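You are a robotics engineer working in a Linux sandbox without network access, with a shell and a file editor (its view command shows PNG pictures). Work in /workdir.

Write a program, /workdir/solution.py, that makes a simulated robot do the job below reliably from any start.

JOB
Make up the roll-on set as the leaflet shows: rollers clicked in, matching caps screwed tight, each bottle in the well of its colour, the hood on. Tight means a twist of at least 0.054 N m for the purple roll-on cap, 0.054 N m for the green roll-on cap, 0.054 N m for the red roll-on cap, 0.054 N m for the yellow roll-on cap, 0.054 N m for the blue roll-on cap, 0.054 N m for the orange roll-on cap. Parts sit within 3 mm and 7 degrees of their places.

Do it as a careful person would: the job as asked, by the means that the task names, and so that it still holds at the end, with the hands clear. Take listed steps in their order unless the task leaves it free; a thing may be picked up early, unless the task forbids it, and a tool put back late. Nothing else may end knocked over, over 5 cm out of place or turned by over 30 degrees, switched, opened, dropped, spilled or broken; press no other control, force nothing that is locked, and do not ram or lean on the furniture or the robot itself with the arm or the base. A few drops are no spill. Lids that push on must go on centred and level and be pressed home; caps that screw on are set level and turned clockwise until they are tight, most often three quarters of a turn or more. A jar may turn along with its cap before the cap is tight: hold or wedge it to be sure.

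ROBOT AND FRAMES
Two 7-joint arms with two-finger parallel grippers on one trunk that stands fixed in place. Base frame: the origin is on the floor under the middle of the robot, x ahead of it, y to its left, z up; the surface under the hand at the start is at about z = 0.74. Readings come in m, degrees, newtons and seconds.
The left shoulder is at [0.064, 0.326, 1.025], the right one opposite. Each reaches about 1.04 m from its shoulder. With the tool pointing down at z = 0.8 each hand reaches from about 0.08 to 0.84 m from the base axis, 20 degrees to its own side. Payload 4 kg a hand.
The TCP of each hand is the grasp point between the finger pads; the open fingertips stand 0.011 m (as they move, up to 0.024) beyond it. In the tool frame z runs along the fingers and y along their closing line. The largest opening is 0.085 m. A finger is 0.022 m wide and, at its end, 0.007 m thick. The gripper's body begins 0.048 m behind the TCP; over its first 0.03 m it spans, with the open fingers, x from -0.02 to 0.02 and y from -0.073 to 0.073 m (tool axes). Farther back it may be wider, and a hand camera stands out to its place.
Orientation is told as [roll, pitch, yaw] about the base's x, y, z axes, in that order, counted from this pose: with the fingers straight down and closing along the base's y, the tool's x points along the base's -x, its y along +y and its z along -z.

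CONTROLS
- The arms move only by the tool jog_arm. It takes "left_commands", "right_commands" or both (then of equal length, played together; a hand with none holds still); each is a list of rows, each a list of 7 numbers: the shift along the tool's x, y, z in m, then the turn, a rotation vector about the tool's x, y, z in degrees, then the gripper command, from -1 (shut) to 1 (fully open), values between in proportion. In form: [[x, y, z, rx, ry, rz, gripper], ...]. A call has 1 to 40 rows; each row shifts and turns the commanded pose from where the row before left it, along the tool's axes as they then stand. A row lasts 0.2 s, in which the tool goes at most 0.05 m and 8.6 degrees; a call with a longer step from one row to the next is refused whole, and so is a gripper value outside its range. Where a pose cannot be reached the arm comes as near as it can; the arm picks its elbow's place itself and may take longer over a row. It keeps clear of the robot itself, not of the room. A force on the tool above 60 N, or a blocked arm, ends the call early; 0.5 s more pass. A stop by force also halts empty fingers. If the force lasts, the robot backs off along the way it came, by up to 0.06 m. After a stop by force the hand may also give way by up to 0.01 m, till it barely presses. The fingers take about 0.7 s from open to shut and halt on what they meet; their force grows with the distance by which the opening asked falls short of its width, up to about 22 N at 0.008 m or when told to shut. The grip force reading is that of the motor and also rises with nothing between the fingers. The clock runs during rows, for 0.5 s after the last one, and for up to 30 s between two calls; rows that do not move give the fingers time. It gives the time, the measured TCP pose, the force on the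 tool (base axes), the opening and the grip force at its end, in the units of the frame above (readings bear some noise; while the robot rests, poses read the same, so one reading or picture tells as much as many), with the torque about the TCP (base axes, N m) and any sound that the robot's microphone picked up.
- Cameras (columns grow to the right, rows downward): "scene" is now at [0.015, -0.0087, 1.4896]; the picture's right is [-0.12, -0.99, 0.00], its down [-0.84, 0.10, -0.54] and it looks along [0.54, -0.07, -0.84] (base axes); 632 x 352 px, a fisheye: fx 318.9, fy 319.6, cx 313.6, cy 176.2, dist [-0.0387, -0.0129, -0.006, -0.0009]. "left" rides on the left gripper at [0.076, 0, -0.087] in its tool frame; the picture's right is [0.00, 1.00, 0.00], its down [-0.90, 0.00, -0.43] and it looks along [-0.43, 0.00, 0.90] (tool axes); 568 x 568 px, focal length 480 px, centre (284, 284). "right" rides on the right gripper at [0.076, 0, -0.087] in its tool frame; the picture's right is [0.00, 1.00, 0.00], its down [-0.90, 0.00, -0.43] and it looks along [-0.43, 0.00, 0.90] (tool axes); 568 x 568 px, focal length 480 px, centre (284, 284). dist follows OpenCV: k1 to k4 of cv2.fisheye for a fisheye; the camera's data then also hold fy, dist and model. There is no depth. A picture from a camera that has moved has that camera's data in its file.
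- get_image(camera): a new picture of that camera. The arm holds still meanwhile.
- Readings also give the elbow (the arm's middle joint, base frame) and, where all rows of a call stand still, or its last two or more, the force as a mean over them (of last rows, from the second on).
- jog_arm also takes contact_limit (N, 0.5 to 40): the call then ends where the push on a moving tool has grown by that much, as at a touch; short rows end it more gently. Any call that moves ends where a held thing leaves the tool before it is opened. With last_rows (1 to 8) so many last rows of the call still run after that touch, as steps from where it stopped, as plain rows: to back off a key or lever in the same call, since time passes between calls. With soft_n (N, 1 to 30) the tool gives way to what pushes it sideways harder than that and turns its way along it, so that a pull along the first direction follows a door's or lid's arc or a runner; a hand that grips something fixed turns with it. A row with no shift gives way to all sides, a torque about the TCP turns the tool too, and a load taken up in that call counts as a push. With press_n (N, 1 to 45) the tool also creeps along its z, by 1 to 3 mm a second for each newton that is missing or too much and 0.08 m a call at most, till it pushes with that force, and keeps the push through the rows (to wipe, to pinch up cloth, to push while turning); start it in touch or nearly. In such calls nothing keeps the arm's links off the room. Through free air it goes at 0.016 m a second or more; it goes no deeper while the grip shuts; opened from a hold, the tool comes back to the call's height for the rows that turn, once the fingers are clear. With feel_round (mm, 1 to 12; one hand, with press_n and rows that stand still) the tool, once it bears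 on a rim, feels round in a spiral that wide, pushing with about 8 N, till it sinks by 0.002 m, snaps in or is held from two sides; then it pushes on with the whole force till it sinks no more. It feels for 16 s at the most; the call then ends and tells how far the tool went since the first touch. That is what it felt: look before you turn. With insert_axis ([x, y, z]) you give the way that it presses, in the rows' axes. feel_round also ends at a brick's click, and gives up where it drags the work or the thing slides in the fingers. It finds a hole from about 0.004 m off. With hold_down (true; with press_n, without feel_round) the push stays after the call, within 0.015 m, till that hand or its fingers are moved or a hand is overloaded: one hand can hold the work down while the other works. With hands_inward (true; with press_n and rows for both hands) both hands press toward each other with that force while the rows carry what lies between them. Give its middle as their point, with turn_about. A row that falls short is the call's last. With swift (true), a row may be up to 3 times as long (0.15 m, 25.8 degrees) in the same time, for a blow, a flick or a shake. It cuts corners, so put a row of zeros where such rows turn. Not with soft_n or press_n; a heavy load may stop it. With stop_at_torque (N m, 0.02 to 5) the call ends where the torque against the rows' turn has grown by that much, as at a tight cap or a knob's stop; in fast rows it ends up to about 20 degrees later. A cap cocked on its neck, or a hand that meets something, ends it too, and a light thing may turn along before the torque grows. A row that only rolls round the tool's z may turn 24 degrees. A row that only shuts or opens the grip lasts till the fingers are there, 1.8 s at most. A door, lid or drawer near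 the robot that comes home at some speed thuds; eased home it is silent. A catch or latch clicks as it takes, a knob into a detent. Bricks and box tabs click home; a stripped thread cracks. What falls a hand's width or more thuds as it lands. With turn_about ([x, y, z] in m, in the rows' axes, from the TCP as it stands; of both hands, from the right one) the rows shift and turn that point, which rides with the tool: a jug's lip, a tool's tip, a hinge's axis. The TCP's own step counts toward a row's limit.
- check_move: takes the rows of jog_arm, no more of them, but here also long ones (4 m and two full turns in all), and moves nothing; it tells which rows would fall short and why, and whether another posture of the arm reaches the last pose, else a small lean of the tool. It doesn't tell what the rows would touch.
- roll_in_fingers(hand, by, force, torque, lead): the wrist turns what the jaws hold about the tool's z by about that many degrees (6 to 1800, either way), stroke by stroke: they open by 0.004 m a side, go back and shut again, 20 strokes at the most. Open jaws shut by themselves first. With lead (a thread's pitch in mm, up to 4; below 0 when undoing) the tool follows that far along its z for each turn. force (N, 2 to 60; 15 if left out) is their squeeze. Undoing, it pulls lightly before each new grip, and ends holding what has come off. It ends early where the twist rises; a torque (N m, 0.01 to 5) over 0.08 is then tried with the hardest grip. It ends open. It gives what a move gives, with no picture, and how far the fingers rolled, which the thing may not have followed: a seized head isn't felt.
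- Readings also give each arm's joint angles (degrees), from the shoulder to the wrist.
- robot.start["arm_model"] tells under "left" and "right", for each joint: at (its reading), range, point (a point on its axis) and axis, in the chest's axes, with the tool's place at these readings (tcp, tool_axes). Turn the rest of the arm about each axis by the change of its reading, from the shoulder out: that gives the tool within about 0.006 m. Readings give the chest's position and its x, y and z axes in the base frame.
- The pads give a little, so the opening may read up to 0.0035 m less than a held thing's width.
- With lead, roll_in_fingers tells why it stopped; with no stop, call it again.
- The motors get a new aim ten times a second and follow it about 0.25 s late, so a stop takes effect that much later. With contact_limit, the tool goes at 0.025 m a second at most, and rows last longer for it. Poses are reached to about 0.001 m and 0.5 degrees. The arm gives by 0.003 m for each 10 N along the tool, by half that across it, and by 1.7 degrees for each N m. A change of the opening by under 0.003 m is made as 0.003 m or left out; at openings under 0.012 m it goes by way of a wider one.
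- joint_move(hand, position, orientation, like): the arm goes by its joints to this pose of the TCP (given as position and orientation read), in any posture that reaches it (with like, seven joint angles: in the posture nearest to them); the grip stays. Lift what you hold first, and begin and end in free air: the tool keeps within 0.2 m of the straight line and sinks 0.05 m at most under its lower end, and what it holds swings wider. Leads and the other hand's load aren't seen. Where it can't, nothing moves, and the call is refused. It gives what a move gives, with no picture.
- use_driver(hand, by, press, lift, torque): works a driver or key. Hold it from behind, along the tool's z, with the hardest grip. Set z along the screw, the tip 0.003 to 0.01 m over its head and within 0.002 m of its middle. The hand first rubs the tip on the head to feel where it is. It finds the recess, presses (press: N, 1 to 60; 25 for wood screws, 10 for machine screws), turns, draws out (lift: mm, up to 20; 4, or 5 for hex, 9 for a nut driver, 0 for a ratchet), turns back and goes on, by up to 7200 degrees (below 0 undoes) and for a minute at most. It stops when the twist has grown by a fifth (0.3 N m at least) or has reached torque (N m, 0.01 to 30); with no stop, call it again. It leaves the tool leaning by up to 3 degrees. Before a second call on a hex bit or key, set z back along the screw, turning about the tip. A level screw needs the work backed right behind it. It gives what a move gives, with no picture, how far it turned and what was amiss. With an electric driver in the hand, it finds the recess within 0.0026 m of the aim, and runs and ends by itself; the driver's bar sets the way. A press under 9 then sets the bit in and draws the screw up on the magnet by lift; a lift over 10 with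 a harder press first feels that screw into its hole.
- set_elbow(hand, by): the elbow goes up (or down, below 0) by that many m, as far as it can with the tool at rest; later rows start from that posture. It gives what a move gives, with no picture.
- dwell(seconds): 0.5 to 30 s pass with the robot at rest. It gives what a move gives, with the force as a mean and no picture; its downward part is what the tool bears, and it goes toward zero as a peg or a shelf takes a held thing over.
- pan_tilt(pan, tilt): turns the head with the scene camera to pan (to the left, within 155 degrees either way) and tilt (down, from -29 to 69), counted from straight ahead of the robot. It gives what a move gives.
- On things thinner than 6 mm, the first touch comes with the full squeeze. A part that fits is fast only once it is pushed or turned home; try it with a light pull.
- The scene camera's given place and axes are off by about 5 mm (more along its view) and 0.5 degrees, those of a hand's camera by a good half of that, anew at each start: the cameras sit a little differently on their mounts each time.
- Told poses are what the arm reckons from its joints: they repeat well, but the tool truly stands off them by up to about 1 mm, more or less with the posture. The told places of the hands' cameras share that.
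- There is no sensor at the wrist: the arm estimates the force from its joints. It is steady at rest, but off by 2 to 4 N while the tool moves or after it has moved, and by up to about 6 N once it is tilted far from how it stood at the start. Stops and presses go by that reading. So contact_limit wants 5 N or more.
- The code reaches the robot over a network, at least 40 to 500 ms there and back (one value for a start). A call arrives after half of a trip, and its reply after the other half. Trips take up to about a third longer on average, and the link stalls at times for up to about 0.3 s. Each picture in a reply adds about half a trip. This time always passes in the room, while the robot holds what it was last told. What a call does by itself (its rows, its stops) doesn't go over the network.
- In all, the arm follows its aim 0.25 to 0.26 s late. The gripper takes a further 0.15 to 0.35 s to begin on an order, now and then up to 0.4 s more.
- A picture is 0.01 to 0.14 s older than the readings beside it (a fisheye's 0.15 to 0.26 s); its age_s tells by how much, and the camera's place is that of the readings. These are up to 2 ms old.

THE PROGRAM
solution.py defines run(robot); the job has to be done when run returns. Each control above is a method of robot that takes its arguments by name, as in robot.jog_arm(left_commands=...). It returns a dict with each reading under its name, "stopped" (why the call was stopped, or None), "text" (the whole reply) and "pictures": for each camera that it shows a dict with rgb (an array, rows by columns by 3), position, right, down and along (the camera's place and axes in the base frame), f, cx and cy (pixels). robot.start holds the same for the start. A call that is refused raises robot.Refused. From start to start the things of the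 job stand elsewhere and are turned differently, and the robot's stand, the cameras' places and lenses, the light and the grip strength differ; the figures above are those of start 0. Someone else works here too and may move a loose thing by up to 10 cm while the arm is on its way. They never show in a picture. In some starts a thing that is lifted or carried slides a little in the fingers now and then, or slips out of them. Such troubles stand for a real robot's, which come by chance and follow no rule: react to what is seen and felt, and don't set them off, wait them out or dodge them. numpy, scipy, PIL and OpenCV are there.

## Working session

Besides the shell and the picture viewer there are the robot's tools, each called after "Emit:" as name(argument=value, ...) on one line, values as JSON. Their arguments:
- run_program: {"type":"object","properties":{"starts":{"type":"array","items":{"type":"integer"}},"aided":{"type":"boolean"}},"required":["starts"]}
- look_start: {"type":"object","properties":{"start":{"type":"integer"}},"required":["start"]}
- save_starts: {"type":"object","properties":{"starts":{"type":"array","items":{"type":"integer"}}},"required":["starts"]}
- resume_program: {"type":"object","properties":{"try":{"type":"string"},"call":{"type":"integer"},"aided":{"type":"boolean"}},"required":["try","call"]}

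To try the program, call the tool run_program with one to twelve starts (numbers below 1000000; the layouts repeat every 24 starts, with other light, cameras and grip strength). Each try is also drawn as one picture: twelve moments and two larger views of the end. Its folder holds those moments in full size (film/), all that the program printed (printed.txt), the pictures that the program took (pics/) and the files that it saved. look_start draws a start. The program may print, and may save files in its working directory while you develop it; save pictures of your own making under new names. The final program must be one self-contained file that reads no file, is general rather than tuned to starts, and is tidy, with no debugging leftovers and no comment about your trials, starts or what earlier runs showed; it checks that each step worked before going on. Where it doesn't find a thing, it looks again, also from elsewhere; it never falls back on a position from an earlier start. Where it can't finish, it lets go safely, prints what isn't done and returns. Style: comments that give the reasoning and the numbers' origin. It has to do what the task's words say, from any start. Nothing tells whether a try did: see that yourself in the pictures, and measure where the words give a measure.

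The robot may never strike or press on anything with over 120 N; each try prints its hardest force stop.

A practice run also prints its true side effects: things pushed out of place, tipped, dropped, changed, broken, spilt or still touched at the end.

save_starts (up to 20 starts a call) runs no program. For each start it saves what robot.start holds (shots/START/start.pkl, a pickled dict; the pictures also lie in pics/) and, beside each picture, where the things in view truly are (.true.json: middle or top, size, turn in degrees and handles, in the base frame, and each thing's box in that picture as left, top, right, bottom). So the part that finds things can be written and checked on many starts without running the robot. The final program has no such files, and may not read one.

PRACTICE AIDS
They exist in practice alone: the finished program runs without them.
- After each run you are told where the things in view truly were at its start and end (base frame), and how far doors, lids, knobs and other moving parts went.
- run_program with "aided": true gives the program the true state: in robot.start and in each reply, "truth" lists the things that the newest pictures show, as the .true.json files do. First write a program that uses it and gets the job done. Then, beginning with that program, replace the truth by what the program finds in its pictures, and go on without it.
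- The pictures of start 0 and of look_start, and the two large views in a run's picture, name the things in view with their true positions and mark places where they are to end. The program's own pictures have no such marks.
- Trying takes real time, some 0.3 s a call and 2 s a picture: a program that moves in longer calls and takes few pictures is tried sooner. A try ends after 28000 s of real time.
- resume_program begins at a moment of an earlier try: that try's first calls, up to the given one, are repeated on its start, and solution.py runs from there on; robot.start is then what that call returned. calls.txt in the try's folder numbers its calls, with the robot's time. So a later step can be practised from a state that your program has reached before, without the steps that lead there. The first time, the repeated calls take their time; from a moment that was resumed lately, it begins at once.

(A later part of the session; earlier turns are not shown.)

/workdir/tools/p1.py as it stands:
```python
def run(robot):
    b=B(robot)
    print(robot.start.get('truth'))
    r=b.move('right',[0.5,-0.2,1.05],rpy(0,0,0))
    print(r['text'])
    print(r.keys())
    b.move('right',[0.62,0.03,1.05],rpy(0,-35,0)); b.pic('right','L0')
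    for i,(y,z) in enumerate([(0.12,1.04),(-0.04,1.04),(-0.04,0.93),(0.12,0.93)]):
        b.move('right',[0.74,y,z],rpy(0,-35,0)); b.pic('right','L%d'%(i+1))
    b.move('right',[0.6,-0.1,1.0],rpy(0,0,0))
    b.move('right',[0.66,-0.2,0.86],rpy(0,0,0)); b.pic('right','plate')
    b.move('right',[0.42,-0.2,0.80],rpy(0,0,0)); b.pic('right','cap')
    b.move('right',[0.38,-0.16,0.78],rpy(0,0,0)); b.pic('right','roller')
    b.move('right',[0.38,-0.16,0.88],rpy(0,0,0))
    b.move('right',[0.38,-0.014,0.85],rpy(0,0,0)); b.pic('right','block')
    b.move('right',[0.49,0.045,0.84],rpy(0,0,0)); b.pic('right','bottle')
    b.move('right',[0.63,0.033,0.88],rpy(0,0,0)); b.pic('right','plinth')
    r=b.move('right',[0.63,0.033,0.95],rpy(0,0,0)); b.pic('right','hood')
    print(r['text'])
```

```bash
cd /workdir; sed -n 1,310p src/60_job.py
```

```text
# ---------------------------------------------------------------- the job

# A cap that rests on its thread has its open end this far above the bottle's bottom; two turns take it 5 mm down.
CAP_REST, CAP_TRAVEL, THREAD_PITCH = 0.0575, 0.005, 2.6
# The job asks for 0.054 N m. The wrist's reading is rough, so nearly twice that is given.
TIGHT = 0.1
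# A bottle is lifted this far in its well while its cap is turned: the fingers, 9 mm down on the cap,
# then pass over the caps beside it.
LIFT, CAP_GRIP = 0.015, 0.009
# A true part's outline has a contrast of 0.35 or more.
SEEN = 0.25
# A plan that costs this much has a finger within 2 mm of something, or a joint at its end.
AWKWARD = 10.0
# What it costs to move a thing twice.
DETOUR = 4.0


class Job:
    def __init__(self, robot):
        self.link, self.room = Link(robot), Room()
        self.arms = [Arm(self.link, self.room, name) for name in ("left", "right")]
        self.arms[0].other, self.arms[1].other = self.arms[::-1]
        self.wells = {}
        self.surveys = 0
        self.shake = 0.0
        # Places where a close look did not find the part that was thought to be there, or where no hand gets.
        self.doubts = []

    def need(self, kind, colour=None):
        thing = self.room.one(kind, colour)
        if thing is None:
            raise Trouble(f"the {Thing(kind, None, colour)} is nowhere to be seen")
        return thing

    def besides(self, *things):
        """All other parts but those in the hands."""
        return [t for t in self.room.things if t not in things and t not in [arm.load for arm in self.arms]]

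    # ------------------------------------------------------------ taking stock

    def sweep(self):
        """Overlapping views straight down on the table, each time from other places."""
        views, axes = [], tool_axes(0, 25.5)
        aside = level_way(137.5 * self.surveys) * 0.035 * (self.surveys > 0)
        self.surveys += 1
        for arm, ys in zip(self.arms, ((0.36, 0.22, 0.08), (-0.47, -0.33, -0.19, -0.05))):
            arm.other.park()
            arm.open(FULL_OPENING)
            shots = []
            for row, x in enumerate((0.39, 0.565, 0.74)):
                for y in ys[::(-1) ** row]:
                    arm.travel(Pose(aside + [x, y, TABLE + 0.38] - axes @ arm.camera.mount.p, axes))
                    shots.append((arm.picture(), arm.pose))
            if arm.camera.wood is None:
                calibrate(arm.camera, shots)
            views += [View(rgb, arm.camera, tool, arm.camera.blind(FULL_OPENING)) for rgb, tool in shots]
        return views

    def find_set(self, views):
        """Finds the set again."""
        room, plinth = self.room, self.room.fitted("plinth")
        sighting = Sighting(facing(views, plinth.middle, 4), SHAPES["plinth"], "walnut", self.besides(plinth))
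        found = sighting.refine(plinth.pose, 0.008, 3.0)
        if sighting.contrast(found) < SEEN * 0.6:
            matches = find_box(views, "plinth", [])
            if not matches:
                raise Trouble("the plinth is nowhere to be seen")
            found = max(matches, key=lambda match: match[1])[0].pose
        room.move_set(level_motion(plinth.pose, found))

    def missed(self, views):
        """The parts that are not seen at their places in the set."""
        placed = [thing for thing in self.room.things if thing.fitted and thing.kind in ROUND and not thing.fast]
        return [thing for thing in placed if presence(views, thing) < SEEN * 0.6]

    def landings(self, views, kind):
        """Matches on the set for a part that was dropped: a box may rest anywhere on it, a round part in its own place."""
        if kind not in self.room.dropped:
            return []
        if kind in BOXES:
            return find_box(views, kind, [], PLINTH[2])
        action, wanted, colour = self.open_steps()[0]
        if (action, wanted) != ("fit", kind):
            return []
        thing = Thing(kind, self.seat(kind, colour), colour)
        thing.fitted = True
        # An empty place scores up to 0.36, a filled one 0.59 or more.
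        score = presence(views, thing)
        return [(thing, score)] if score > 2 * SEEN else []

    def take_stock(self, views):
        """Finds every part that is not in the set, and maps what else is on the table.
        A part that is missed in the set counts as out of it only if it is found elsewhere."""
        room = self.room
        room.things = [thing for thing in room.things if thing.fitted]
        room.table = table_cells(views)
        missed = self.missed(views)

        def trust(match):
            return match[1] * 0.6 ** sum(np.linalg.norm(match[0].middle - place) < 0.01 for place in self.doubts)

        def keep(find, kind, colour=None, count=1):
            wanted = count - len(room.all(kind, colour))
            doubtful = [thing for thing in missed if thing in room.all(kind, colour)]
            matches = find(wanted + len(doubtful)) + self.landings(views, kind) if wanted or doubtful else []
            for thing, score in sorted(matches, key=trust, reverse=True):
                apart = thing.fitted or all(np.linalg.norm(thing.middle - other.middle) > 0.01 for other in room.things)
                if score > SEEN and apart and colour in (None, thing.colour) and wanted + len(doubtful) > 0:
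                    room.things.append(thing)
                    wanted -= 1
                    if wanted < 0:
                        room.things.remove(doubtful.pop())
                        wanted = 0

        for kind in ("block", "plinth", "hood"):
            keep(lambda _: find_box(views, kind, room.things), kind)
        # After each failure, more of the less likely spots are tried.
        more = round(4 * self.shake)
        for colour in COLOURS:
            keep(lambda count: find_round(views, "cap", colour, room.things, count + more), "cap", colour)
        bottles = functools.cache(lambda: find_round(views, "bottle", None, room.things, 7 - len(room.all("bottle")) + more))
        for colour in COLOURS:
            keep(lambda _: bottles(), "bottle", colour)
        keep(lambda count: find_round(views, "roller", None, room.things, count + more), "roller", count=len(COLOURS))
        room.set_heights(foreign_heights(views, room.things))

    def survey(self):
        views = self.sweep()
        if self.room.fitted("plinth"):
            self.find_set(views)
        self.take_stock(views)
        self.need("hood")
        self.need("plinth").fitted = True

    # ------------------------------------------------------------ taking and putting

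    def locate(self, thing, views):
        """Measures a loose part again from close by. A lying one may have rolled or turned a little,
        and a roller's ends are told apart more surely from there."""
        sighting = sight_of(views, thing, self.room.things)
        rough = fit_box(sighting, thing.pose, 0.005 * thing.raised) if thing.kind == "hood" or thing.raised else thing.pose
        found = sighting.refine(rough, 0.006, 12.0 if thing.lies else 2.0 * (thing.kind in BOXES), 0.0006)
        plain = sighting.contrast(found) > 2 * SEEN and thing.kind != "roller" if thing.lies else thing.kind not in ("roller", "cap")
        if not plain:
            afresh = Thing(thing.kind, found, thing.colour)
            if rest_on_table(views, afresh, self.besides(thing)) > sighting.contrast(found) + 0.03:
                found, thing.lead = afresh.pose, 0.0
        seen = sighting.contrast(found) > SEEN * 0.8
        if thing.kind == "bottle":
            # In front of the plinth or behind the hood its outline is weak; from straight above its label does not show.
            colour, shown = label_colour(views, Thing("bottle", found))
            seen = seen or shown > 0.35 if colour == thing.colour else seen and shown < 0.1
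        if not seen:
            self.doubts.append(thing.middle)
            raise Trouble(f"the {thing} is not where it was")
        thing.pose = found
        if thing.kind == "cap":
            self.weigh_ends(thing, open_end_lead(views, thing))

    @staticmethod
    def weigh_ends(cap, lead):
        """Adds what a view says about a cap's ends to what was known, and turns its pose over if that tips the scale."""
        cap.lead += lead
        if cap.lead < 0:
            cap.pose, cap.lead = turned_over(cap), -cap.lead

    def orient(self, arm, thing):
        """From above, a lying cap's ends look alike and the block's labels do not show: it takes a slanting look."""
        arm.other.park()
        if thing.kind == "block":
            # A face shows to a hand that leans toward it, or to one beyond it whose camera looks back.
            ways = ((0, 60), (180, -10), (0, 50), (180, 0))
            choices = [[(thing.pose.yaw + side + off + back, tilt, 0.24) for off in (0, 25, -25) for back, tilt in ways]
                       for side in (90, 270)]
            views = [view for view in (arm.view_of(thing.middle, choice) for choice in choices) if view]
            self.locate(thing, views)
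            self.wells, thing.lead = read_block(views, thing), 1.0
        else:
            axis = heading_of(thing.pose.R[:, 2])
            view = arm.view_of(thing.middle, [(axis + side, tilt, 0.18) for tilt in (-5, 55, 5, 45) for side in (0, 180)])
            if view:
                self.locate(thing, [view])

    def pick_up(self, plan):
        """Takes the plan's thing; false if it turns out to lie another way than was planned for."""
        arm, grip, thing = plan.arm, plan.grip, plan.thing
        arm.other.park()
        arm.open(grip.opening)
        planned, lay = grip.pose(), thing.lies
        self.locate(thing, arm.view_pair(planned, thing.pose.apply(np.vstack(SHAPES[thing.kind])), planned.R[:, 1]))
        tool = grip.pose()
        if tool is None or thing.lies != lay or tool.R[:, 1] @ planned.R[:, 1] < math.cos(math.radians(15)):
            return False
        arm.step_over(tool + -0.06 * tool.R[:, 2])
        arm.feel_along(tool, tool.R[:, 2], 0.03)
        if thing.lies:
            # An error in height would become one sideways when the part is set upright.
            thing.pose = thing.pose + UP * (arm.feel_table() + ROUND[thing.kind][0] - thing.pose.p[2])
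            tool = grip.pose()
            arm.jog(tool)
        arm.shut()
        if not GRIPS[thing.kind][0] - 0.003 < arm.width < grip.width + 0.003:
            raise Trouble(f"the fingers did not get the {thing}")
        # The pads square the part and bring it to their middle.
        grasp = as_held(thing, tool) + tool.R.T @ (tool.p - arm.pose.p) * [1, 0, 1]
        arm.load, arm.grasp, arm.taken_at, arm.held_width = thing, grasp, arm.pose, arm.width
        arm.shift(UP * 0.03, step=0.01)
        return True

    def let_go(self, arm):
        arm.open(min(FULL_OPENING, arm.width + RELEASE))
        arm.jog(arm.chain.within_reach(arm.pose + -0.05 * arm.pose.R[:, 2]), step=0.01)

    def put_down(self, arm, tool):
        """Sets the load on the table, with the tool at about this pose; it may have slid down in the fingers."""
        arm.travel(arm.chain.within_reach(tool + UP * 0.03))
        for _ in range(2):
            arm.jog(tool + -0.002 * UP, step=0.003, contact_limit=6)
        self.let_go(arm)

    def free_places(self, thing):
        """Roomy poses on the table: for the hood out of the hands' way to the set, for the rest well within reach."""
        room = self.room
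        lane = self.need("plinth").pose.apply(lattice((-0.16, 0.16), (-0.4, 0.0), (0.02, 0.02), 0.04))
        places = []
        for (x, y, _), heading in itertools.product(lattice((0.36, 0.72), (-0.44, 0.36), (0, 0), 0.04), (0, 45, 90, -45)):
            if thing.kind in ("roller", "cap") or thing.lies:
                # The fingertips reach round a standing part by more than its radius, so it is let go 5 mm up.
                pose = lying(x, y, TABLE + ROUND[thing.kind][0] + 0.005 * (not thing.lies), heading)
            else:
                pose = standing(x, y, TABLE, heading)
            points = pose.apply(thing.points())
            if all(room.on_table(points + 0.04 * way) for way in ring(1.0, 0, 4)):
                worth = min(room.clearance(points, [thing]), 0.07)
                if thing.kind == "hood":
                    worth += min(Thing("hood", pose).distance(lane).min(), 0.06) - 0.01 * np.linalg.norm(pose.p - thing.pose.p)
                else:
                    worth -= 0.1 * abs(x - 0.5) + 0.02 * abs(y)
                places.append((worth, pose))
        best = [pose for _, pose in sorted(places, key=lambda place: -place[0])[:12]]
        return best + [Pose(pose.p, turn("z", 180) @ pose.R) for pose in best]

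    def plan_aside(self, thing):
        return plan_move(self.arms, thing, self.free_places(thing), (), self.shake, fetch=True)

    def put_aside(self, plan):
        if self.pick_up(plan):
            self.put_down(plan.arm, plan.goal @ plan.arm.grasp.inverse())
            plan.thing.pose = plan.goal + UP * (TABLE - plan.goal.apply(plan.thing.points())[:, 2].min())

    def make_room(self, cost, cost_of_step, beside=()):
        """Moves the hood, or a loose part beside the given things, if an awkward step gets easier by that;
        tells whether it did."""
        if cost < AWKWARD:
            return False
        room, best = self.room, None
        for thing in [thing for thing in room.things if not thing.fitted]:
            gaps = [np.linalg.norm(thing.middle - other.middle) for other in beside if other is not thing]
            if thing.kind == "hood" or min(gaps, default=1) < 0.07:
                room.things.remove(thing)
                without = cost_of_step() + DETOUR
                room.things.append(thing)
                if without < cost:
                    plan = self.plan_aside(thing)
                    if without + plan.cost < cost:
                        best, cost = plan, without + plan.cost
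        if best:
            self.put_aside(best)
        return best is not None

    # ------------------------------------------------------------ fitting parts into the set

    def seat(self, kind, colour):
        """The pose that a part has in the set."""
        plinth = self.need("plinth").pose
        if kind in BOXES:
            return plinth + UP * ((BLOCK_SEAT if kind == "block" else HOOD_SEAT) - TABLE)
        if kind == "bottle":
            return plinth @ Pose([self.wells[colour], 0, BOTTLE_SEAT - TABLE])
        return self.room.fitted("bottle", colour).pose + UP * (BOTTLE_HEIGHT if kind == "roller" else CAP_REST)

    @staticmethod
    def sight(arm, tool, shape, cue, pose, others=(), rise=0.0005):
        """Looks at one feature of the set from near the tool's pose; gives the feature's pose."""
        whole = shape is SHAPES["plinth"]
        across, apart = (pose.R @ [0.8, 0.6, 0], 0.14) if whole else (tool.R[:, 1], 0.07)
        sighting = Sighting(arm.view_pair(tool, pose.apply(np.vstack(shape)), across, apart), shape, cue, others)
        found = sighting.refine(pose, 0.007, 3.0 * whole, rise)
        if sighting.contrast(found) < SEEN * 0.6:
            raise Trouble("the set is not where it was")
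        return found

    def align_set(self, arm, tool, shape, cue, pose, others=()):
        """Moves the whole set with one feature that is seen from close by; gives that motion."""
        motion = level_motion(pose, self.sight(arm, tool, shape, cue, pose, others))
        self.room.move_set(motion)
        return motion

    def align_plinth(self, arm):
        """Measures the plinth with an empty hand. Both its ends show only to a camera that faces across it."""
        plinth = self.need("plinth")
        arm.other.park()
        hover = Pose([*plinth.pose.p[:2], TABLE + 0.11], tool_axes(plinth.pose.yaw + 90, 15))
        return self.align_set(arm, hover, SHAPES["plinth"], "walnut", plinth.pose, self.besides(plinth))

    def aim(self, arm, goal, colour):
        """Looks at the place that the load goes to; gives the goal as it is seen now."""
        room, kind = self.room, arm.load.kind
        tool = goal @ arm.grasp.inverse() + UP * FITS[kind][0]
        if kind == "bottle":
```

```bash
cd /workdir; sed -n 311,600p src/60_job.py; cat tools/dev.py
```

```text
            return self.align_set(arm, tool, WELL, "dark", goal, [t for t in room.all("bottle") if t.fitted]) @ goal
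        if kind in ROUND:
            # A roller hides what is above the neck; its plug is inside and hides nothing.
            above = [Thing("roller", roller.pose + -ROUND["roller"][1] * UP) for roller in room.all("roller", colour)]
            return self.align_set(arm, tool, NECK, "dark", room.fitted("bottle", colour).pose, above) @ goal
        arm.travel(tool + UP * 0.03)
        if kind == "hood" and hue_match(arm.look(), room.all("cap")) < SEEN * 0.6:
            raise Trouble("the set is not where it was")
        return goal

    @staticmethod
    def touch_down(arm, tool, entry, low_enough):
        """Lowers the load till it touches, and gives how far above the tool's pose that is.
        The force reading is rough, so a touch that is too high counts only if it comes twice."""
        arm.creep(tool + UP * (entry + 0.003))
        for _ in range(2):
            arm.jog(tool + -0.004 * UP, step=0.002, contact_limit=6)
            if arm.pose.p[2] - tool.p[2] < low_enough:
                break
        return arm.pose.p[2] - tool.p[2]

    def lower(self, arm, goal):
        """Sets the load in. Where it ends too high, it is tried again further and further to each side,
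        and a box also turned a little. If it ends only a little too high wherever it is tried, it is in."""
        entry, sure, likely = FITS[arm.load.kind]
        tool = goal @ arm.grasp.inverse()
        aside = level_way(heading_of(tool.R[:, 1])) * 0.0012
        tools = [tool + np.cross(aside, UP) * ahead + aside * sideways for ahead, sideways in SEARCH]
        if arm.load.kind in BOXES:
            # This turn moves its ends by one step.
            tools[5:5] = [Pose(tool.p, turn("z", angle) @ tool.R) for angle in (0.6, -0.6, 1.2, -1.2)]
        heights = []
        for trial in tools:
            heights.append(self.touch_down(arm, trial, entry, sure))
            if heights[-1] < sure:
                return
            arm.shift(UP * 0.008, step=0.004)
            if len(heights) >= 7 and min(heights) < likely:
                if self.touch_down(arm, tools[np.argmin(heights)], entry, likely) < likely:
                    return
                break
        arm.jog(Pose(arm.pose.p * [1, 1, 0] + UP * (tool.p[2] + entry + 0.012), tool.R), step=0.01)
        raise Trouble(f"the {arm.load} does not go in")

    def set_in(self, arm, goal, colour):
        thing, snaps = arm.load, self.link.snaps
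        arm.step_over(goal @ arm.grasp.inverse() + UP * (FITS[thing.kind][0] + 0.012))
        if thing.kind == "cap":
            # Held upright, a cap shows the camera its top in full light: that settles which end is up.
            lead = open_end_lead([arm.look(at_load=True)], Thing("cap", SLIDING @ arm.grasp))
            if lead < -0.3:
                self.put_down(arm, arm.taken_at)
                return self.weigh_ends(thing, -thing.lead - 2)
        self.lower(arm, goal)
        self.let_go(arm)
        if thing.kind == "block":
            # The block hid the plinth on the way down.
            goal = self.align_plinth(arm) @ goal
        thing.pose, thing.colour, thing.fitted = goal, colour, True
        thing.fast = thing.kind == "roller" and self.link.snaps > snaps

    def plan_fit(self, things, goals, skip):
        """The easiest way to bring one of the things to its place, if need be by way of a roomy spot.
        A box that rests on the set always goes there first: it may be askew, and it hides the plinth."""
        if things[0].raised:
            return self.plan_aside(things[0])
        best = Plan()
        for thing in things:
            if best.cost > DETOUR:
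                best = min(best, plan_move(self.arms, thing, goals, skip, self.shake))
        for thing in things:
            if best.cost > AWKWARD:
                aside = self.plan_aside(thing)
                if aside.cost < best.cost:
                    place, thing.pose = thing.pose, aside.goal
                    aside.cost += DETOUR + plan_move(self.arms, thing, goals, skip, self.shake).cost
                    thing.pose = place
                    best = min(best, aside)
        return best

    def fit(self, kind, colour):
        """Brings one part to its place, or first does what that needs: a closer look, or making room."""
        room, seat = self.room, self.seat(kind, colour)
        goals = [seat, seat @ standing(0, 0, 0, 180)] if kind == "hood" else [seat]
        below = [thing for thing in room.things if thing.fitted and (thing.colour == colour or kind in BOXES)]
        things = [thing for thing in room.all(kind) if not thing.fitted and thing.colour in (None, colour)]
        if not things:
            raise Trouble(f"the {Thing(kind, None, colour)} is nowhere to be seen")
        if things[0].lead < 0.1 and not things[0].raised and (kind == "block" or kind == "cap" and things[0].lies):
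            self.orient(self.arms[int(things[0].middle[1] < 0)], things[0])
        plan = self.plan_fit(things, goals, below)
        if kind != "hood" and self.make_room(plan.cost, lambda: self.plan_fit(things, goals, below).cost, things):
            return
        if plan.cost == math.inf:
            self.doubts += [thing.middle for thing in things]
            raise Trouble(f"no hand can bring the {things[0]} to its place")
        if plan.aside:
            return self.put_aside(plan)
        if kind in BOXES:
            # A box hides the plinth's ends from the hand that holds it, so the hand looks beforehand.
            plan.goal = self.align_plinth(plan.arm) @ plan.goal
        if self.pick_up(plan):
            self.set_in(plan.arm, self.aim(plan.arm, plan.goal, colour), colour)

    # ------------------------------------------------------------ making parts fast

    def level_pose(self, arm, point, tilt, opening, skip):
        """The best pose for a level hand that has a point 7 mm behind its fingertips, where the fingers are thin
        enough to go between the bottles. Room is made for it if need be."""
        poses = [Pose(point - level_way(heading) * 0.017, tool_axes(heading, tilt)) for heading in range(-90, 91, 5)]

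        def costs():
            return [ending_cost(arm, pose, opening, skip) for pose in poses]

        self.make_room(min(costs()), lambda: min(costs()))
        if min(costs()) == math.inf:
            raise Trouble(f"the {arm.name} hand does not get at the set")
        return poses[np.argmin(costs())]

    def press(self, kind, colour):
        """Presses a roller's ball with the side of the shut fingers. It snaps in at about 19 N."""
        roller = self.room.fitted(kind, colour)
        skip = [roller, self.room.fitted("bottle", colour)]
        arm = min(self.arms, key=lambda arm: np.linalg.norm(arm.pose.p - roller.pose.p))
        pose = self.level_pose(arm, roller.pose.p + UP * (ROUND[kind][2] + 0.011), 90, 0.0, skip)
        arm.other.park()
        arm.travel(pose + UP * 0.02)
        arm.shut()
        arm.creep(pose + UP * 0.005)
        snaps = self.link.snaps
        for force in (24, 34):
            arm.jog(pose + -0.035 * UP, step=0.0015, contact_limit=force)
            arm.jog(pose + UP * 0.005, step=0.005)
            if self.link.snaps > snaps:
                roller.fast = True
                break
        arm.shift(UP * 0.02)
        if not roller.fast:
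            raise Trouble(f"the {roller} did not snap in")

    def turning_plan(self, bottle):
        """The arm that turns a bottle's cap, its pose, and how the other hand moves the bottle for that.
        A hand that points straight down does not reach a far set, so the lifted bottle is then leaned
        toward the robot, about the middle of what stays in the well."""
        pivot = Pose(bottle.pose.p + UP * (WELL_DEPTH - LIFT) / 2, self.need("plinth").pose.R)
        height = CAP_REST + ROUND["cap"][2] - CAP_GRIP + tip_length(GRIPS["cap"][0])
        for lean in range(0, 17, 2):
            motion = (pivot + UP * LIFT) @ Pose([0, 0, 0], turn("x", lean)) @ pivot.inverse()
            choices = []
            for arm, heading in itertools.product(self.arms, range(0, 360, 15)):
                pose = motion @ Pose(bottle.pose.p + UP * height, tool_axes(heading))
                joints, stretch = arm.chain.posture(pose), arm.chain.stretch(pose + UP * 0.03)
                if joints is not None and stretch < arm.chain.reach - 0.006:
                    choices.append((arm.chain.strain(joints) + (joints[6] / 40) ** 2 + stretch * 50, arm, pose))
            if choices:
                return *min(choices, key=lambda choice: choice[0])[1:], lean, motion
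        raise Trouble(f"no hand gets above the {bottle}")

    def screw(self, arm, tool, cap, rest):
        """Turns a cap till it is tight. The tool's pose is the one for a cap that still rests on its thread."""
        def seen_at(sunk):
            # From above, its rounded edge makes a cap seem 1 mm lower than it is.
            return self.sight(arm, tool, SHAPES["cap"], cap.colour, rest + -sunk * axis, rise=0.004).p + 0.001 * axis

        axis = rest.R[:, 2]
        arm.open(0.028)
        grip = tool + (seen_at(cap.sunk) - rest.p)
        arm.step_over(grip + -0.03 * grip.R[:, 2])
        arm.feel_along(grip, grip.R[:, 2], 0.025)
        if cap.cocked:
            self.link.call("roll_in_fingers", hand=arm.name, by=-360, force=15, lead=-THREAD_PITCH)
        # The first stop may be a catch in the thread; a second one at once shows that the cap is fast.
        stops = rolled = 0
        for _ in range(6):
            reply = self.link.call("roll_in_fingers", hand=arm.name, by=360, force=15, torque=TIGHT, lead=THREAD_PITCH)
            rolled += abs(reply.get("fingers rolled", 0))
            stops = stops + 1 if "torque" in (reply["stopped"] or "") else 0
            if stops == 2 or reply["stopped"] and not stops:
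                break
        arm.order = arm.width
        arm.jog(arm.chain.within_reach(arm.pose + -0.04 * grip.R[:, 2]), step=0.01)
        # A cap that is fast too high up is cocked, unless it has made nearly all of its two turns. One that
        # seems too low has slid down with its bottle, and the other hand's pads may have pinched it.
        # The height is seen within 1 mm; one that stays the same try after try is more and more likely to be right.
        above, allowed = CAP_TRAVEL + (seen_at(CAP_TRAVEL) - rest.p) @ axis, 0.0027 + self.shake * 0.0003
        cap.sunk = CAP_TRAVEL - np.clip(above, 0, CAP_TRAVEL)
        cap.cocked = stops == 2 and above > allowed + 0.0018 * (rolled > 600)
        if stops < 2 or cap.cocked or above < -allowed:
            raise Trouble(f"the {cap} does not come tight")

    def tighten(self, kind, colour):
        """One hand holds the bottle from the front while the other turns the cap from above."""
        room = self.room
        bottle, cap = room.fitted("bottle", colour), room.fitted(kind, colour)
        turner, _, lean, _ = self.turning_plan(bottle)
        holder = turner.other
        skip = [thing for thing in room.things if thing.fitted and thing.colour == colour] + [room.one("block")]
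        # At this height the pads are 3 mm above the block and 4 mm under the tight cap. The hand points down
        # by 8 degrees to clear the table, or so that the lean brings it to nearly level.
        hold = self.level_pose(holder, bottle.pose.p + UP * (0.036 + lean * 0.0001), min(82, 88 - lean), 0.027, skip)
        turner.park()
        holder.open(0.027)
        seen = self.sight(holder, hold, SHAPES[kind], colour, cap.pose)
        found = level_motion(cap.pose, seen)
        room.move_set(found)
        # A cap that seems too high shows that the outstretched arm sags; its fingers would then scrape the block.
        hold = found @ hold + UP * np.clip(seen.p[2] - cap.pose.p[2], 0, 0.0025)
        holder.step_over(hold + -0.06 * hold.R[:, 2])
        holder.feel_along(hold, hold.R[:, 2], 0.04)
        holder.shut()
        if abs(holder.width - GRIPS["bottle"][0]) > 0.003:
            raise Trouble(f"the fingers did not get the {bottle}")
        _, above, _, motion = self.turning_plan(bottle)
        try:
            holder.jog(hold + UP * LIFT * 0.8, step=0.003)
            for _ in range(2):
                holder.jog(motion @ hold, step=0.002)
            self.screw(turner, above, cap, motion @ self.seat(kind, colour))
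            cap.fast = True
        finally:
            cap.pose = self.seat(kind, colour) + -UP * (CAP_TRAVEL if cap.fast else cap.sunk)
            turner.park()
            holder.jog(hold + UP * LIFT * 0.8, step=0.002)
            for _ in range(2):
                holder.jog(hold, step=0.002, contact_limit=6)
            self.let_go(holder)

    # ------------------------------------------------------------ the order of work

    def open_steps(self):
        """What is still to do, in the leaflet's order."""
        row = sorted(COLOURS, key=lambda colour: self.wells.get(colour, 0))
        steps = [("fit", "block", None)] + [("fit", "bottle", colour) for colour in row]
        steps += [(action, "roller", colour) for colour in row for action in ("fit", "press")]
        steps += [(action, "cap", colour) for action in ("fit", "tighten") for colour in row]
        steps += [("fit", "hood", None)]
        parts = [self.room.fitted(kind, colour) for _, kind, colour in steps]
        return [step for step, part in zip(steps, parts) if not (part and (step[0] == "fit" or part.fast))]

    def back_off(self):
        """Puts what a hand holds back where it came from, and draws both hands out of the work."""
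        for arm in sorted(self.arms, key=lambda arm: -arm.pose.p[2]):
            try:
                if arm.load:
                    self.put_down(arm, arm.taken_at)
                elif arm.pose.p[2] < TABLE + 0.13:
                    self.let_go(arm)
                arm.park()
            except Trouble as trouble:
                print(trouble)

    def work(self):
        tries, failures, surveyed = collections.Counter(), collections.Counter(), False
        while self.open_steps():
            step = action, kind, colour = self.open_steps()[0]
            tries[step] += 1
            if failures[step] > 5 or tries[step] > 16:
                break
            self.shake, self.room.leeway = 2.0 * failures[step], min(VOXEL, LEEWAY + 0.001 * failures[step])
            try:
                if surveyed:
                    getattr(self, action)(kind, colour)
                else:
                    self.survey()
                surveyed = True
            except Trouble as trouble:
                print(f"{trouble}; looking again")
                failures[step] += 1
                surveyed = False
                self.back_off()
        self.back_off()
        for action, kind, colour in self.open_steps():
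            print(f"not done: {action} the {Thing(kind, None, colour)}")


def run(robot):
    Job(robot).work()


# ======================= development wrapper (never part of the final file)
import pickle as _pk, time as _tm, traceback as _tb, sys as _sys
np.set_printoptions(precision=1, suppress=True, linewidth=200)
_run = run; _T0 = _tm.time()
def _truth(r):
    T = (r.get('truth') if isinstance(r, dict) else None) or []
    return T['things'] if isinstance(T, dict) else T
class _Rec:
    def __init__(s, robot):
        s._r = robot; s.Refused = robot.Refused; s.start = robot.start; s.n = 0; s.log = open('log.pkl', 'wb'); s.truth = []; s.t = 0
        _pk.dump(('start', {}, robot.start), s.log)
    def __getattr__(s, name):
        def f(**k):
            s.n += 1
            try: r = getattr(s._r, name)(**k)
            except s.Refused as e:
                _pk.dump((name, k, str(e)), s.log); raise
            _pk.dump((name, k, r), s.log); s.log.flush()
            if name == 'get_image': s.truth = _truth(r)
            s.t = r.get('t', s.t)
            heard = [l for l in r['text'].split('\n') if 'heard' in l]
            if r.get('stopped') and (k.get('contact_limit') or 9) > 6 or heard or name == 'roll_in_fingers':
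                h = k.get('hand') or ('left' if 'left_commands' in k else 'right')
                _note('     [%d %s] %s %s z=%.4f F=%s %s' % (s.n, name, (r.get('stopped') or '')[:90], heard or '', r[h + '_position'][2], r[h + '_wrist_force'], r.get('fingers rolled', '')))
            return r
        return f
_NOTES = None
def _note(text):
    global _NOTES
    _NOTES = _NOTES or open('notes.txt', 'w')
    _NOTES.write(text + '\n'); _NOTES.flush()
_KEY = {'block': 'well block', 'roller': 'insert', 'cap': 'roll-on cap', 'bottle': 'roll-on bottle', 'hood': 'display hood', 'plinth': 'plinth'}
def _err(thing, pose=None):
    t = Thing(thing.kind, pose or thing.pose)
    c = [x for x in REC.truth if _KEY[t.kind] in x['name']]
    if not c: return ''
    x = min(c, key=lambda x: np.linalg.norm(x['centre'] - t.middle))
    e = 1000 * (t.middle - x['centre'])
    return 'err %s' % e + (' yaw %.1f' % (wrap(2 * (t.pose.yaw - x['yaw'])) / 2) if t.kind in BOXES else ' h %.0f' % wrap(heading_of(t.pose.R[:, 2]) - x['yaw']) if t.lies and t.kind == 'cap' else '') + ' tilt %s' % x.get('tilt')
def _hook(cls, name, after=None, before=None):
    f = getattr(cls, name)
    def g(self, *a, **k):
        if before: before(self, *a, **k)
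        r = f(self, *a, **k)
        if after: after(self, r, *a, **k)
        return r
    g.__name__ = name
    setattr(cls, name, g)
for _n in ('fit', 'press', 'tighten', 'survey'):
    if hasattr(Job, _n): _hook(Job, _n, before=lambda s, *a, _n=_n, **k: _note('%s %s  (call %d, t=%.0f, real %.0f, cpu %.0f)' % (_n, ' '.join(map(str, a[:2])), REC.n, REC.t, _tm.time() - _T0, _tm.process_time())))
_hook(Job, 'take_stock', lambda s, r, *a: _note('  stock ' + ', '.join('%s(%.3f,%.3f%s)' % (t, *t.middle[:2], 'L' * int(t.lies)) for t in s.room.things if not t.fitted)))
_hook(Job, 'pick_up', before=lambda s, p: _note('  plan%s %s (%.3f,%.3f) %s %s cost %.1f' % (' ASIDE (%.2f,%.2f)' % tuple(p.goal.p[:2]) if p.aside else '', p.thing, *p.thing.middle[:2], p.arm.name, (p.grip.turned, p.grip.tilt, p.grip.roll), p.cost)))
_hook(Arm, 'feel_table', lambda s, r: _note('  table [%d] %.1f (vision %.1f)' % (REC.n, 1000 * (r - TABLE), _LAST[0])))
_LAST = [0]
_hook(Job, 'locate', lambda s, r, t, v: _LAST.__setitem__(0, 1000 * (t.pose.p[2] - TABLE - ROUND[t.kind][0] * t.lies) if t.kind in ROUND else 0))
_hook(Job, 'locate', lambda s, r, t, v: _note('  locate [%d] %s contrast %.2f %s' % (REC.n, t, sight_of(v, t, s.room.things).contrast(t.pose), _err(t))))
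_VP = []; _missed = Job.missed
_oel = open_end_lead
def open_end_lead(views, cap):
    r = _oel(views, cap)
    if len(views) < 3: _note('  lead %.2f' % r)
    return r
_hook(Arm, 'view_pair', lambda s, r, *a: _VP.__setitem__(slice(None), r))
def _al(arm, tool, shape, cue, pose, others=(), rise=0.0005):
    p = _sight(arm, tool, shape, cue, pose, others, rise); r = level_motion(pose, p); kind = 'plinth' if shape is SHAPES['plinth'] else 'bottle' if shape is NECK else 'cap' if shape is SHAPES['cap'] else None
    _note('  align [%d] moved %s yaw %.2f contrast %.2f %s' % (REC.n, 1000 * (p.p - pose.p), r.yaw, Sighting(_VP, shape, cue, others).contrast(p), _err(Thing(kind, p)) if kind else _err(arm.room.one('block'), r @ arm.room.one('block').pose)))
    return p
_sight = Job.sight; Job.sight = staticmethod(_al)
def _lk(s, r, at_load=False):
    if at_load and s.load:
        sg = sight_of([r], s.load, []); e = SLIDING @ s.grasp; f = sg.refine(e, 0.004, 10.0); d = SLIDING.inverse() @ f
        _note('  inhand [%d] w=%.4f c0 %.2f c %.2f shift %s spin %.1f | %s' % (REC.n, s.width, sg.contrast(e), sg.contrast(f), 1000 * (d.apply(sg.middle) - s.grasp.apply(sg.middle)), wrap(heading_of((f.R @ e.R.T)[:, 0])), _err(s.load, s.pose @ s.grasp)))
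_hook(Arm, 'look', _lk)
_hook(Job, 'missed', before=lambda s, v: _note('  missed %s' % [str(t) for t in _missed(s, v)]))
_hook(Job, 'landings', lambda s, r, v, k: r and _note('  landings %s' % [(str(t), np.round(t.middle, 3), round(c, 2)) for t, c in r]))
_td = Job.touch_down
def _tdn(arm, tool, *a):
    r = _td(arm, tool, *a); _note('  down [%d] %.1f' % (REC.n, 1000 * r)); return r
Job.touch_down = staticmethod(_tdn)
_hook(Job, 'lower', lambda s, r, arm, goal, *a: _note('  lowered [%d] %s' % (REC.n, 1000 * (arm.pose.p - (goal @ arm.grasp.inverse()).p))))
_ti = Trouble.__init__
def _tr(self, *a): _note('  !! [%d] %s' % (REC.n, a[0])); _ti(self, *a)
Trouble.__init__ = _tr
def _state(job):
    return dict(things=job.room.things, foreign=job.room.foreign, table=job.room.table, wells=job.wells, cams=[(a.camera.mount.p, a.camera.mount.R, a.camera.wood) for a in job.arms])
def _save(job, *a, **k):
    st = _state(job); st['things'] = [dict(t.__dict__, pose=(t.pose.p, t.pose.R)) for t in st['things']]
    if _save.last is not st['foreign']: _save.last = st['foreign']; _save.n = REC.n; np.save('foreign%d.npy' % REC.n, st['foreign'].astype(np.float16))
    st['foreign'] = 'foreign%d.npy' % _save.n
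    _pk.dump(st, open('state%d.pkl' % REC.n, 'wb'))
_save.last = None
for _n in ('fit', 'press', 'tighten'): _hook(Job, _n, before=_save)
def _restore(job, path):
    st = _pk.load(open(path, 'rb')); room = job.room
    for d in st['things']:
        t = Thing(d['kind'], None); t.__dict__.update(d); t.pose = Pose(*d['pose']); room.things.append(t)
    room.foreign = np.load(path.rsplit('/', 1)[0] + '/' + st['foreign']).astype(np.float32); room.table = st['table']; job.wells = st['wells']
    for a, (p, R, w) in zip(job.arms, st['cams']): a.camera.mount = Pose(p, R); a.camera.wood = w
_SAID = []
_print = print
def print(*a): _SAID.append(' '.join(map(str, a))); _note('  > ' + _SAID[-1])
def run(robot):
    global REC
    REC = _Rec(robot)
    try: _run(REC)
    except Exception: _note(_tb.format_exc()); _print(_tb.format_exc()[-200:])
    _print('calls', REC.n, '|', ' | '.join([x[:40] for x in _SAID if 'not done' not in x][:6] + [x for x in _SAID if 'not done' in x][:1]))

_hm = hue_match
def hue_match(v, t):
    r = _hm(v, t); _note('  hood sees %.2f' % r); return r
```

```bash
cd /workdir; cat /tmp/p1.py; cat tools/off.py; cat tools/fake.py | head -120
```

```text
exec(open('/workdir/tools/off.py').read())
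for d,n,kind,col in (('029_start31',468,'bottle','green'),('029_start28',1594,'cap','green')):
    job=restore(d,n); t=job.room.one(kind,col); print(t,t.pose.p,t.pose.R[:,2],t.lead)
    print([(str(o),np.round(o.middle-t.middle,3),round(float(o.distance(t.pose.apply(t.points())).min()),4)) for o in job.room.things if o is not t and np.linalg.norm(o.middle-t.middle)<0.1])
    for fetch in (False,True):
        G=[(g,dl) for g,dl in grip_choices(t,fetch)]; ok=[(g,dl) for g,dl in G if g.pose() is not None]
        C=[(pose_cost(a,g.pose(),g.opening,[t],(0,0.025,0.06))+dl,a.name,g.turned,g.tilt,g.roll) for g,dl in ok for a in job.arms]; C=sorted(c for c in C if c[0]<1e9)
        print(fetch,len(G),len(ok),sorted({g.tilt for g,_ in ok}),len(C),[(round(c[0],1),)+c[1:] for c in C[:6]],sorted({c[3] for c in C}))
    print('aside',job.plan_aside(t).cost)
    p=job.plan_aside(t); print(p.grip and (p.grip.turned,p.grip.tilt,p.goal.p,p.goal.R[:,2],job.plan_fit([t],[job.seat(kind,col)],[]).cost))
    for o in []:
        if o is not t and not o.fitted and np.linalg.norm(o.middle-t.middle)<0.1:
            a=job.plan_aside(o).cost; job.room.things.remove(o); print(' without',o,'its aside',a,'then',job.plan_aside(t).cost, job.plan_fit([t],[job.seat(kind,col)],[]).cost); job.room.things.append(o)
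import pickle,glob,sys,time,os
for _f in sorted(glob.glob('/workdir/src/*.py')): exec(compile(open(_f).read(),_f,'exec'))
np.set_printoptions(precision=4,suppress=True,linewidth=190)
def readlog(d):
    out=[]
    with open(f'/workdir/runs/{d}/log.pkl','rb') as f:
        while True:
            try: out.append(pickle.load(f))
            except (EOFError,pickle.UnpicklingError): return out
class FakeRobot:
    class Refused(Exception): pass
    def __init__(s,start): s.start=start
def truth_list(r):
    T=(r.get('truth') if isinstance(r,dict) else None) or []
    return T['things'] if isinstance(T,dict) else T
def load(d):
    L=readlog(d); link=Link(FakeRobot(L[0][2])); room=Room(); arms={n:Arm(link,room,n) for n in ('left','right')}
    views=[]; truth={}
    for i,(name,k,r) in enumerate(L):
        if isinstance(r,str): continue
        if 'left_position' in r: link.readings=r
        for t in truth_list(r): truth[(t['name'],)+(tuple(t['centre']) if 'insert' in t['name'] else ())]=t
        if name=='get_image' and k['camera']!='scene':
            a=arms[k['camera']]; v=View(r['pictures'][a.name]['rgb'],a.camera,a.pose,a.camera.blind(a.width)); v.arm=a.name; v.rgb=r["pictures"][a.name]["rgb"]; v.n=i; v.truth=truth_list(r); v.width=a.width; views.append(v)
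    return views,list(truth.values()),arms
def sheet(ims,cols,name='/tmp/m.png',scale=1.0):
    ims=[cv2.resize(i,None,fx=scale,fy=scale,interpolation=cv2.INTER_AREA if scale<1 else cv2.INTER_CUBIC) for i in ims]
    ims=[np.dstack([i]*3) if i.ndim==2 else i for i in ims]
    ims+=[0*ims[0]]*(-len(ims)%cols)
    cv2.imwrite(name,np.vstack([np.hstack(ims[i:i+cols]) for i in range(0,len(ims),cols)]).astype(np.uint8)[:,:,::-1])
def tagged(d):
    V,T,A=load(d); learn_wood(V[:14]); tags={}
    for l in open(f'/workdir/runs/{d}/printed.txt'):
        w=l.split()
        if w and w[0]=='VIEW': tags[int(w[1])]=' '.join(w[2:-4])
    for v in V: v.tag=tags.get(v.n,'survey')
    return V,T,A
def tpose(T,key):
    t=[t for t in T if key in t['name']][0]; return standing(t['centre'][0],t['centre'][1],TABLE,t['yaw'])
def draw(v,shape,pose,im=None,col=(255,0,255)):
    im=v.rgb.copy() if im is None else im
    pts,_=outline(v,shape,pose)
    for u in np.round(v.project(pose.apply(pts))).astype(int)[::2]:
        if 0<=u[0]<568 and 0<=u[1]<568: im[u[1],u[0]]=col
    return im
def calibrated(d):
    V,T,A=tagged(d)
    for n,a in A.items():
        t=tpose(T,'block'); calibrate(a.camera,[v for v in V if v.tag=='block' and v.arm==n]+facing([v for v in V[:14] if v.arm==n],t.p,2),t)
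    return V,T,A
def restore(d,n):
    """job as it was at call n (state saved at or before it); readings at call n"""
    L=readlog(d); job=Job(FakeRobot(L[0][2]))
    ks=sorted(int(f.split('state')[1][:-4]) for f in glob.glob(f'/workdir/runs/{d}/state*.pkl')); k=max([k for k in ks if k<=n] or ks[:1])
    st=pickle.load(open(f'/workdir/runs/{d}/state{k}.pkl','rb')); room=job.room
    for dd in st['things']:
        t=Thing(dd['kind'],None); t.__dict__.update(dd); t.pose=Pose(*dd['pose']); room.things.append(t)
    room.foreign=np.load(f'/workdir/runs/{d}/'+st['foreign']).astype(np.float32); room.table=st['table']; job.wells=st['wells']; job.calibrated=True
    for a,(p,R,w) in zip(job.arms,st['cams']): a.camera.mount=Pose(p,R); a.camera.wood=w
    job.L=L; at(job,n); return job
def at(job,n):
    for name,k,r in job.L[:n+1][::-1]:
        if not isinstance(r,str) and 'left_position' in r: job.link.readings=r; return
def view(job,n,load=None,at_load=False):
    while job.L[n][0]!='get_image': n-=1
    at(job,n); name,k,r=job.L[n]; a=job.arms[k['camera']=='right']; rgb=r['pictures'][a.name]['rgb']
    v=View(rgb,a.camera,SLIDING if at_load else a.pose,a.camera.blind(a.width,load)); v.rgb=rgb; v.n=n; v.truth=truth_list(r); v.arm=a; v.width=a.width; return v
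def views_before(job,n,count):
    out=[]
    while len(out)<count: out.append(view(job,n)); n=out[-1].n-1
    return out[::-1]
def grey(x,lo=0,hi=1): return np.clip((np.nan_to_num(x,nan=lo)-lo)/(hi-lo)*255,0,255).astype(np.uint8)
"""Kinematic dry run of the whole job: fake.py LAYOUT[:SEED] ..."""
exec(open('/workdir/tools/off.py').read())
import copy,traceback
hue_match=lambda *a: 1.0
def base_room(k):
    f='/tmp/room%d.pkl'%k
    if not os.path.exists(f):
        V,T,A=tagged('015_start%d'%k); job=Job(FakeRobot(readlog('015_start%d'%k)[0][2])); job.take_stock(V[:14]); r=job.room
        for t in r.things:
            if t.kind in BOXES: t.pose=tpose(T,{'block':'well block'}.get(t.kind,t.kind))
        pickle.dump(([(t.kind,t.colour,t.pose.p,t.pose.R) for t in r.things],r.foreign,r.table,readlog('015_start%d'%k)[0][2]),open(f,'wb'))
    return pickle.load(open(f,'rb'))
def scatter(room,rng):
    loose=[t for t in room.things if t.kind!='plinth']; pl=room.one('plinth'); room.things=[]
    def place(t,make,gap):
        for _ in range(3000):
            t.pose=make(); pts=t.pose.apply(t.points() if t.kind in ROUND else box_points(BOXES[t.kind],0.012))
            if room.clearance(pts)>gap and room.on_table(pts+[-0.03,0,0]): room.things.append(t); return
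        raise SystemExit('no place for %s'%t)
    U=rng.uniform
    place(pl,lambda: standing(U(0.59,0.75),U(-0.18,0.08),TABLE,U(-102,-78)),0.025)
    for t in sorted(loose,key=lambda t:t.kind not in BOXES):
        if t.kind=='hood':
            back=rng.random()<0.7
            place(t,lambda: standing(*(pl.pose.p[:2]+[U(0.08,0.13),U(-0.06,0.06)] if back and rng.random()<0.99 else (U(0.38,0.8),U(-0.3,0.3))),TABLE,U(-105,-75)),0.02)
        elif t.kind=='block': place(t,lambda: standing(U(0.37,0.62),U(-0.2,0.2),TABLE,U(-180,180)),0.02)
        elif t.kind=='bottle': place(t,lambda: standing(U(0.37,0.85),U(-0.15,0.4),TABLE),0.03)
        elif t.kind=='roller': place(t,lambda: lying(U(0.37,0.8),U(-0.45,0.1),TABLE+0.00665,U(-180,180)),0.022)
        else: place(t,lambda: lying(U(0.36,0.78),U(-0.42,0.42),TABLE+0.0098,U(-180,180)),0.022)
class Sim:
    class Refused(Exception): pass
    def __init__(s,start): s.start=start; s.r={k:copy.deepcopy(v) for k,v in start.items() if k!='pictures'}; s.n=0; s.least=(1,''); s.gap=(1,''); s.warn=collections.Counter(); s.top=0; s.width=None
    def put(s,arm,pose,j):
        s.r=dict(s.r); s.r[arm.name+'_position']=pose.p; s.r[arm.name+'_orientation']=angles_from_axes(pose.R); s.r[arm.name+'_joint angles']=j
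    def reply(s,stopped=None,text=''): s.n+=1; return dict(s.r,stopped=stopped,text=text)
    def limbs(s,arm,j,pose):
        e,w,t,a=arm.chain.forward(j); return np.vstack([np.linspace(arm.chain.shoulder,e[0],6),np.linspace(e[0],w[0],8)]),pose.apply(hand_points(round(float(s.r[arm.name+'_width']),3)))
    def check(s,arm,j,pose):
        o=s.job.arms[arm.name=='left']; a,h=s.limbs(arm,j,pose); b,g=s.limbs(o,o.joints,o.pose)
        D=lambda x,y: np.linalg.norm(x[:,None]-y[None],axis=2).min()
        d=min(D(a,b)-0.11,D(a,g[::4])-0.055,D(h[::4],b)-0.055)
        if d<0.15: d=min(d,D(h[::2],g[::2]))
        if d<s.gap[0]: s.gap=(d,s.step)
        if arm.load: s.top=max(s.top,pose.p[2])
    def joint_move(s,hand,position,orientation,like):
        arm=s.job.arms[hand=='right']; pose=Pose(position,axes_from_angles(orientation)); j0=arm.joints
        for j in np.linspace(j0,like,5)[1:]:
            e,w,t,a=arm.chain.forward(j); s.check(arm,j,Pose(t[0],a[0]))
        s.put(arm,pose,np.array(like)); return s.reply()
    def jog_arm(s,left_commands=None,right_commands=None,contact_limit=None):
        arm=s.job.arms[left_commands is None]; rows=left_commands or right_commands; pose=p0=arm.pose; j=arm.joints; text=''
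        for row in rows:
            pose=pose@Pose(row[:3],Rotation.from_rotvec(row[3:6],degrees=True).as_matrix())
        if contact_limit and contact_limit>20: pose=p0+-0.006*UP; text='heard: snap'
        if contact_limit==6: pose=pose+0.003*UP
        if np.linalg.norm(pose.p-p0.p)>1e-5:
            k=arm.chain.posture(pose,j)
            if k is None: s.warn['unreach '+s.step+' '+sys._getframe(4).f_code.co_name]+=1
            elif abs(k-j).max()>75: s.warn['jump '+s.step+' '+sys._getframe(4).f_code.co_name]+=1; j=k
            else: j=k
            s.check(arm,j,pose)
        s.put(arm,pose,j); w=(rows[-1][6]+1)/2*0.085
        s.r[arm.name+'_width']=w if w>0 else (s.width or 0.0) if s.r[arm.name+'_width']>0.0215 else s.r[arm.name+'_width'] if arm.load or s.step.startswith('tighten') else 0.0
        if w==0 and arm.load: s.r[arm.name+'_width']=arm.held_width
        return s.reply(None,text)
    def roll_in_fingers(s,**k): return s.reply('torque')
class Dry(Job):
    def survey(s):
        s.sim.step='survey'; s.sweep(); s.need('plinth').fitted=True
    def drag(s,t): s.moves.append('DRAG '); s.sim.width=0; Job.drag(s,t)
    def locate(s,thing,views): thing.lead=1.0 if thing.kind=='cap' else thing.lead
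    def pick_up(s,plan):
        s.sim.width=plan.grip.width; s.moves.append(str(plan.thing)[:9]+'>' if plan.aside else ''); s.worst=max(s.worst,(round(plan.cost,1),s.sim.step)); return Job.pick_up(s,plan)
    def align_set(s,arm,tool,shape,cue,pose,others=()): return Job.align_set(s,arm,tool,shape,cue,pose,others)
    def fit(s,k,c): s.sim.step='fit %s %s'%(k,c); Job.fit(s,k,c)
    def press(s,k,c): s.sim.step='press '+c; s.sim.width=0; Job.press(s,k,c)
    def tighten(s,k,c): s.sim.step='tighten '+c; s.sim.width=0.02; Job.tighten(s,k,c)
class Sighting:
    def __init__(s,*a): pass
    def refine(s,pose,*a): return pose
    def contrast(s,p): return 1.0
class DV:
    def __init__(s,*a): pass
    def at(s,*a): return np.ones(1)
View=DV; Arm.look=lambda s,at_load=False: DV(); Arm.picture=lambda s: 0; calibrate=lambda c,s: 0; Camera.blind0=Camera.blind
Arm.feel_table=lambda s: TABLE
open_end_lead=lambda v,c: 1.0
def read_block(v,b): return dict(zip(COLOURS,WELL_STEPS))
_print=print; SAID=[]
def print(*a): SAID.append('%s: %s'%(SIM.step,a[0].replace('; looking again','')))
def dry(arg):
    global SIM
    k,seed=(list(map(int,arg.split(':')))+[0])[:2]; things,foreign,table,start=ROOMS[k]
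    SIM=Sim(start); job=SIM.job=Dry(SIM); job.sim=SIM; job.moves=[]; job.worst=(0,''); room=job.room; room.foreign,room.table=foreign,table; SAID.clear()
    room.things+=[Thing(kind,Pose(p,R),c) for kind,c,p,R in things]
    for kind,c in [(a,b) for a in ('bottle','cap') for b in COLOURS if not room.one(a,b)]+[('roller',None)]*(6-len(room.all('roller'))):
        t=Thing(kind,standing(0,0,TABLE),c); t.pose=Job.free_places(job,t)[0]; room.things.append(t)
    pl=room.one('plinth')
    if pl.pose.R[1,0]>0: pl.pose=pl.pose@standing(0,0,0,180)
    if seed: scatter(room,np.random.default_rng(seed*100+k))
    t0=time.process_time(); job.first={str(t):t.middle for t in room.things}
    try: job.work()
    except Exception: _print(traceback.format_exc()[-600:])
    _print(arg,'set(%.2f,%.2f)'%tuple(pl.pose.p[:2]),'OK' if not job.open_steps() else 'FAIL','%.0fs'%(time.process_time()-t0),SIM.n,'aside:',''.join(job.moves),'worst',float(job.worst[0]),job.worst[1],'| arms %.3f %s'%SIM.gap,dict(list(SIM.warn.items())[:3]) or '',list(dict.fromkeys(x for x in SAID if 'not done' not in x))[:3] or '',flush=True)
    return job
ROOMS={k:pickle.load(open('/tmp/room%d.pkl'%k,'rb')) for k in range(12) if os.path.exists('/tmp/room%d.pkl'%k)}
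if __name__=='__main__':
    for a in sys.argv[1:]: dry(a)
```

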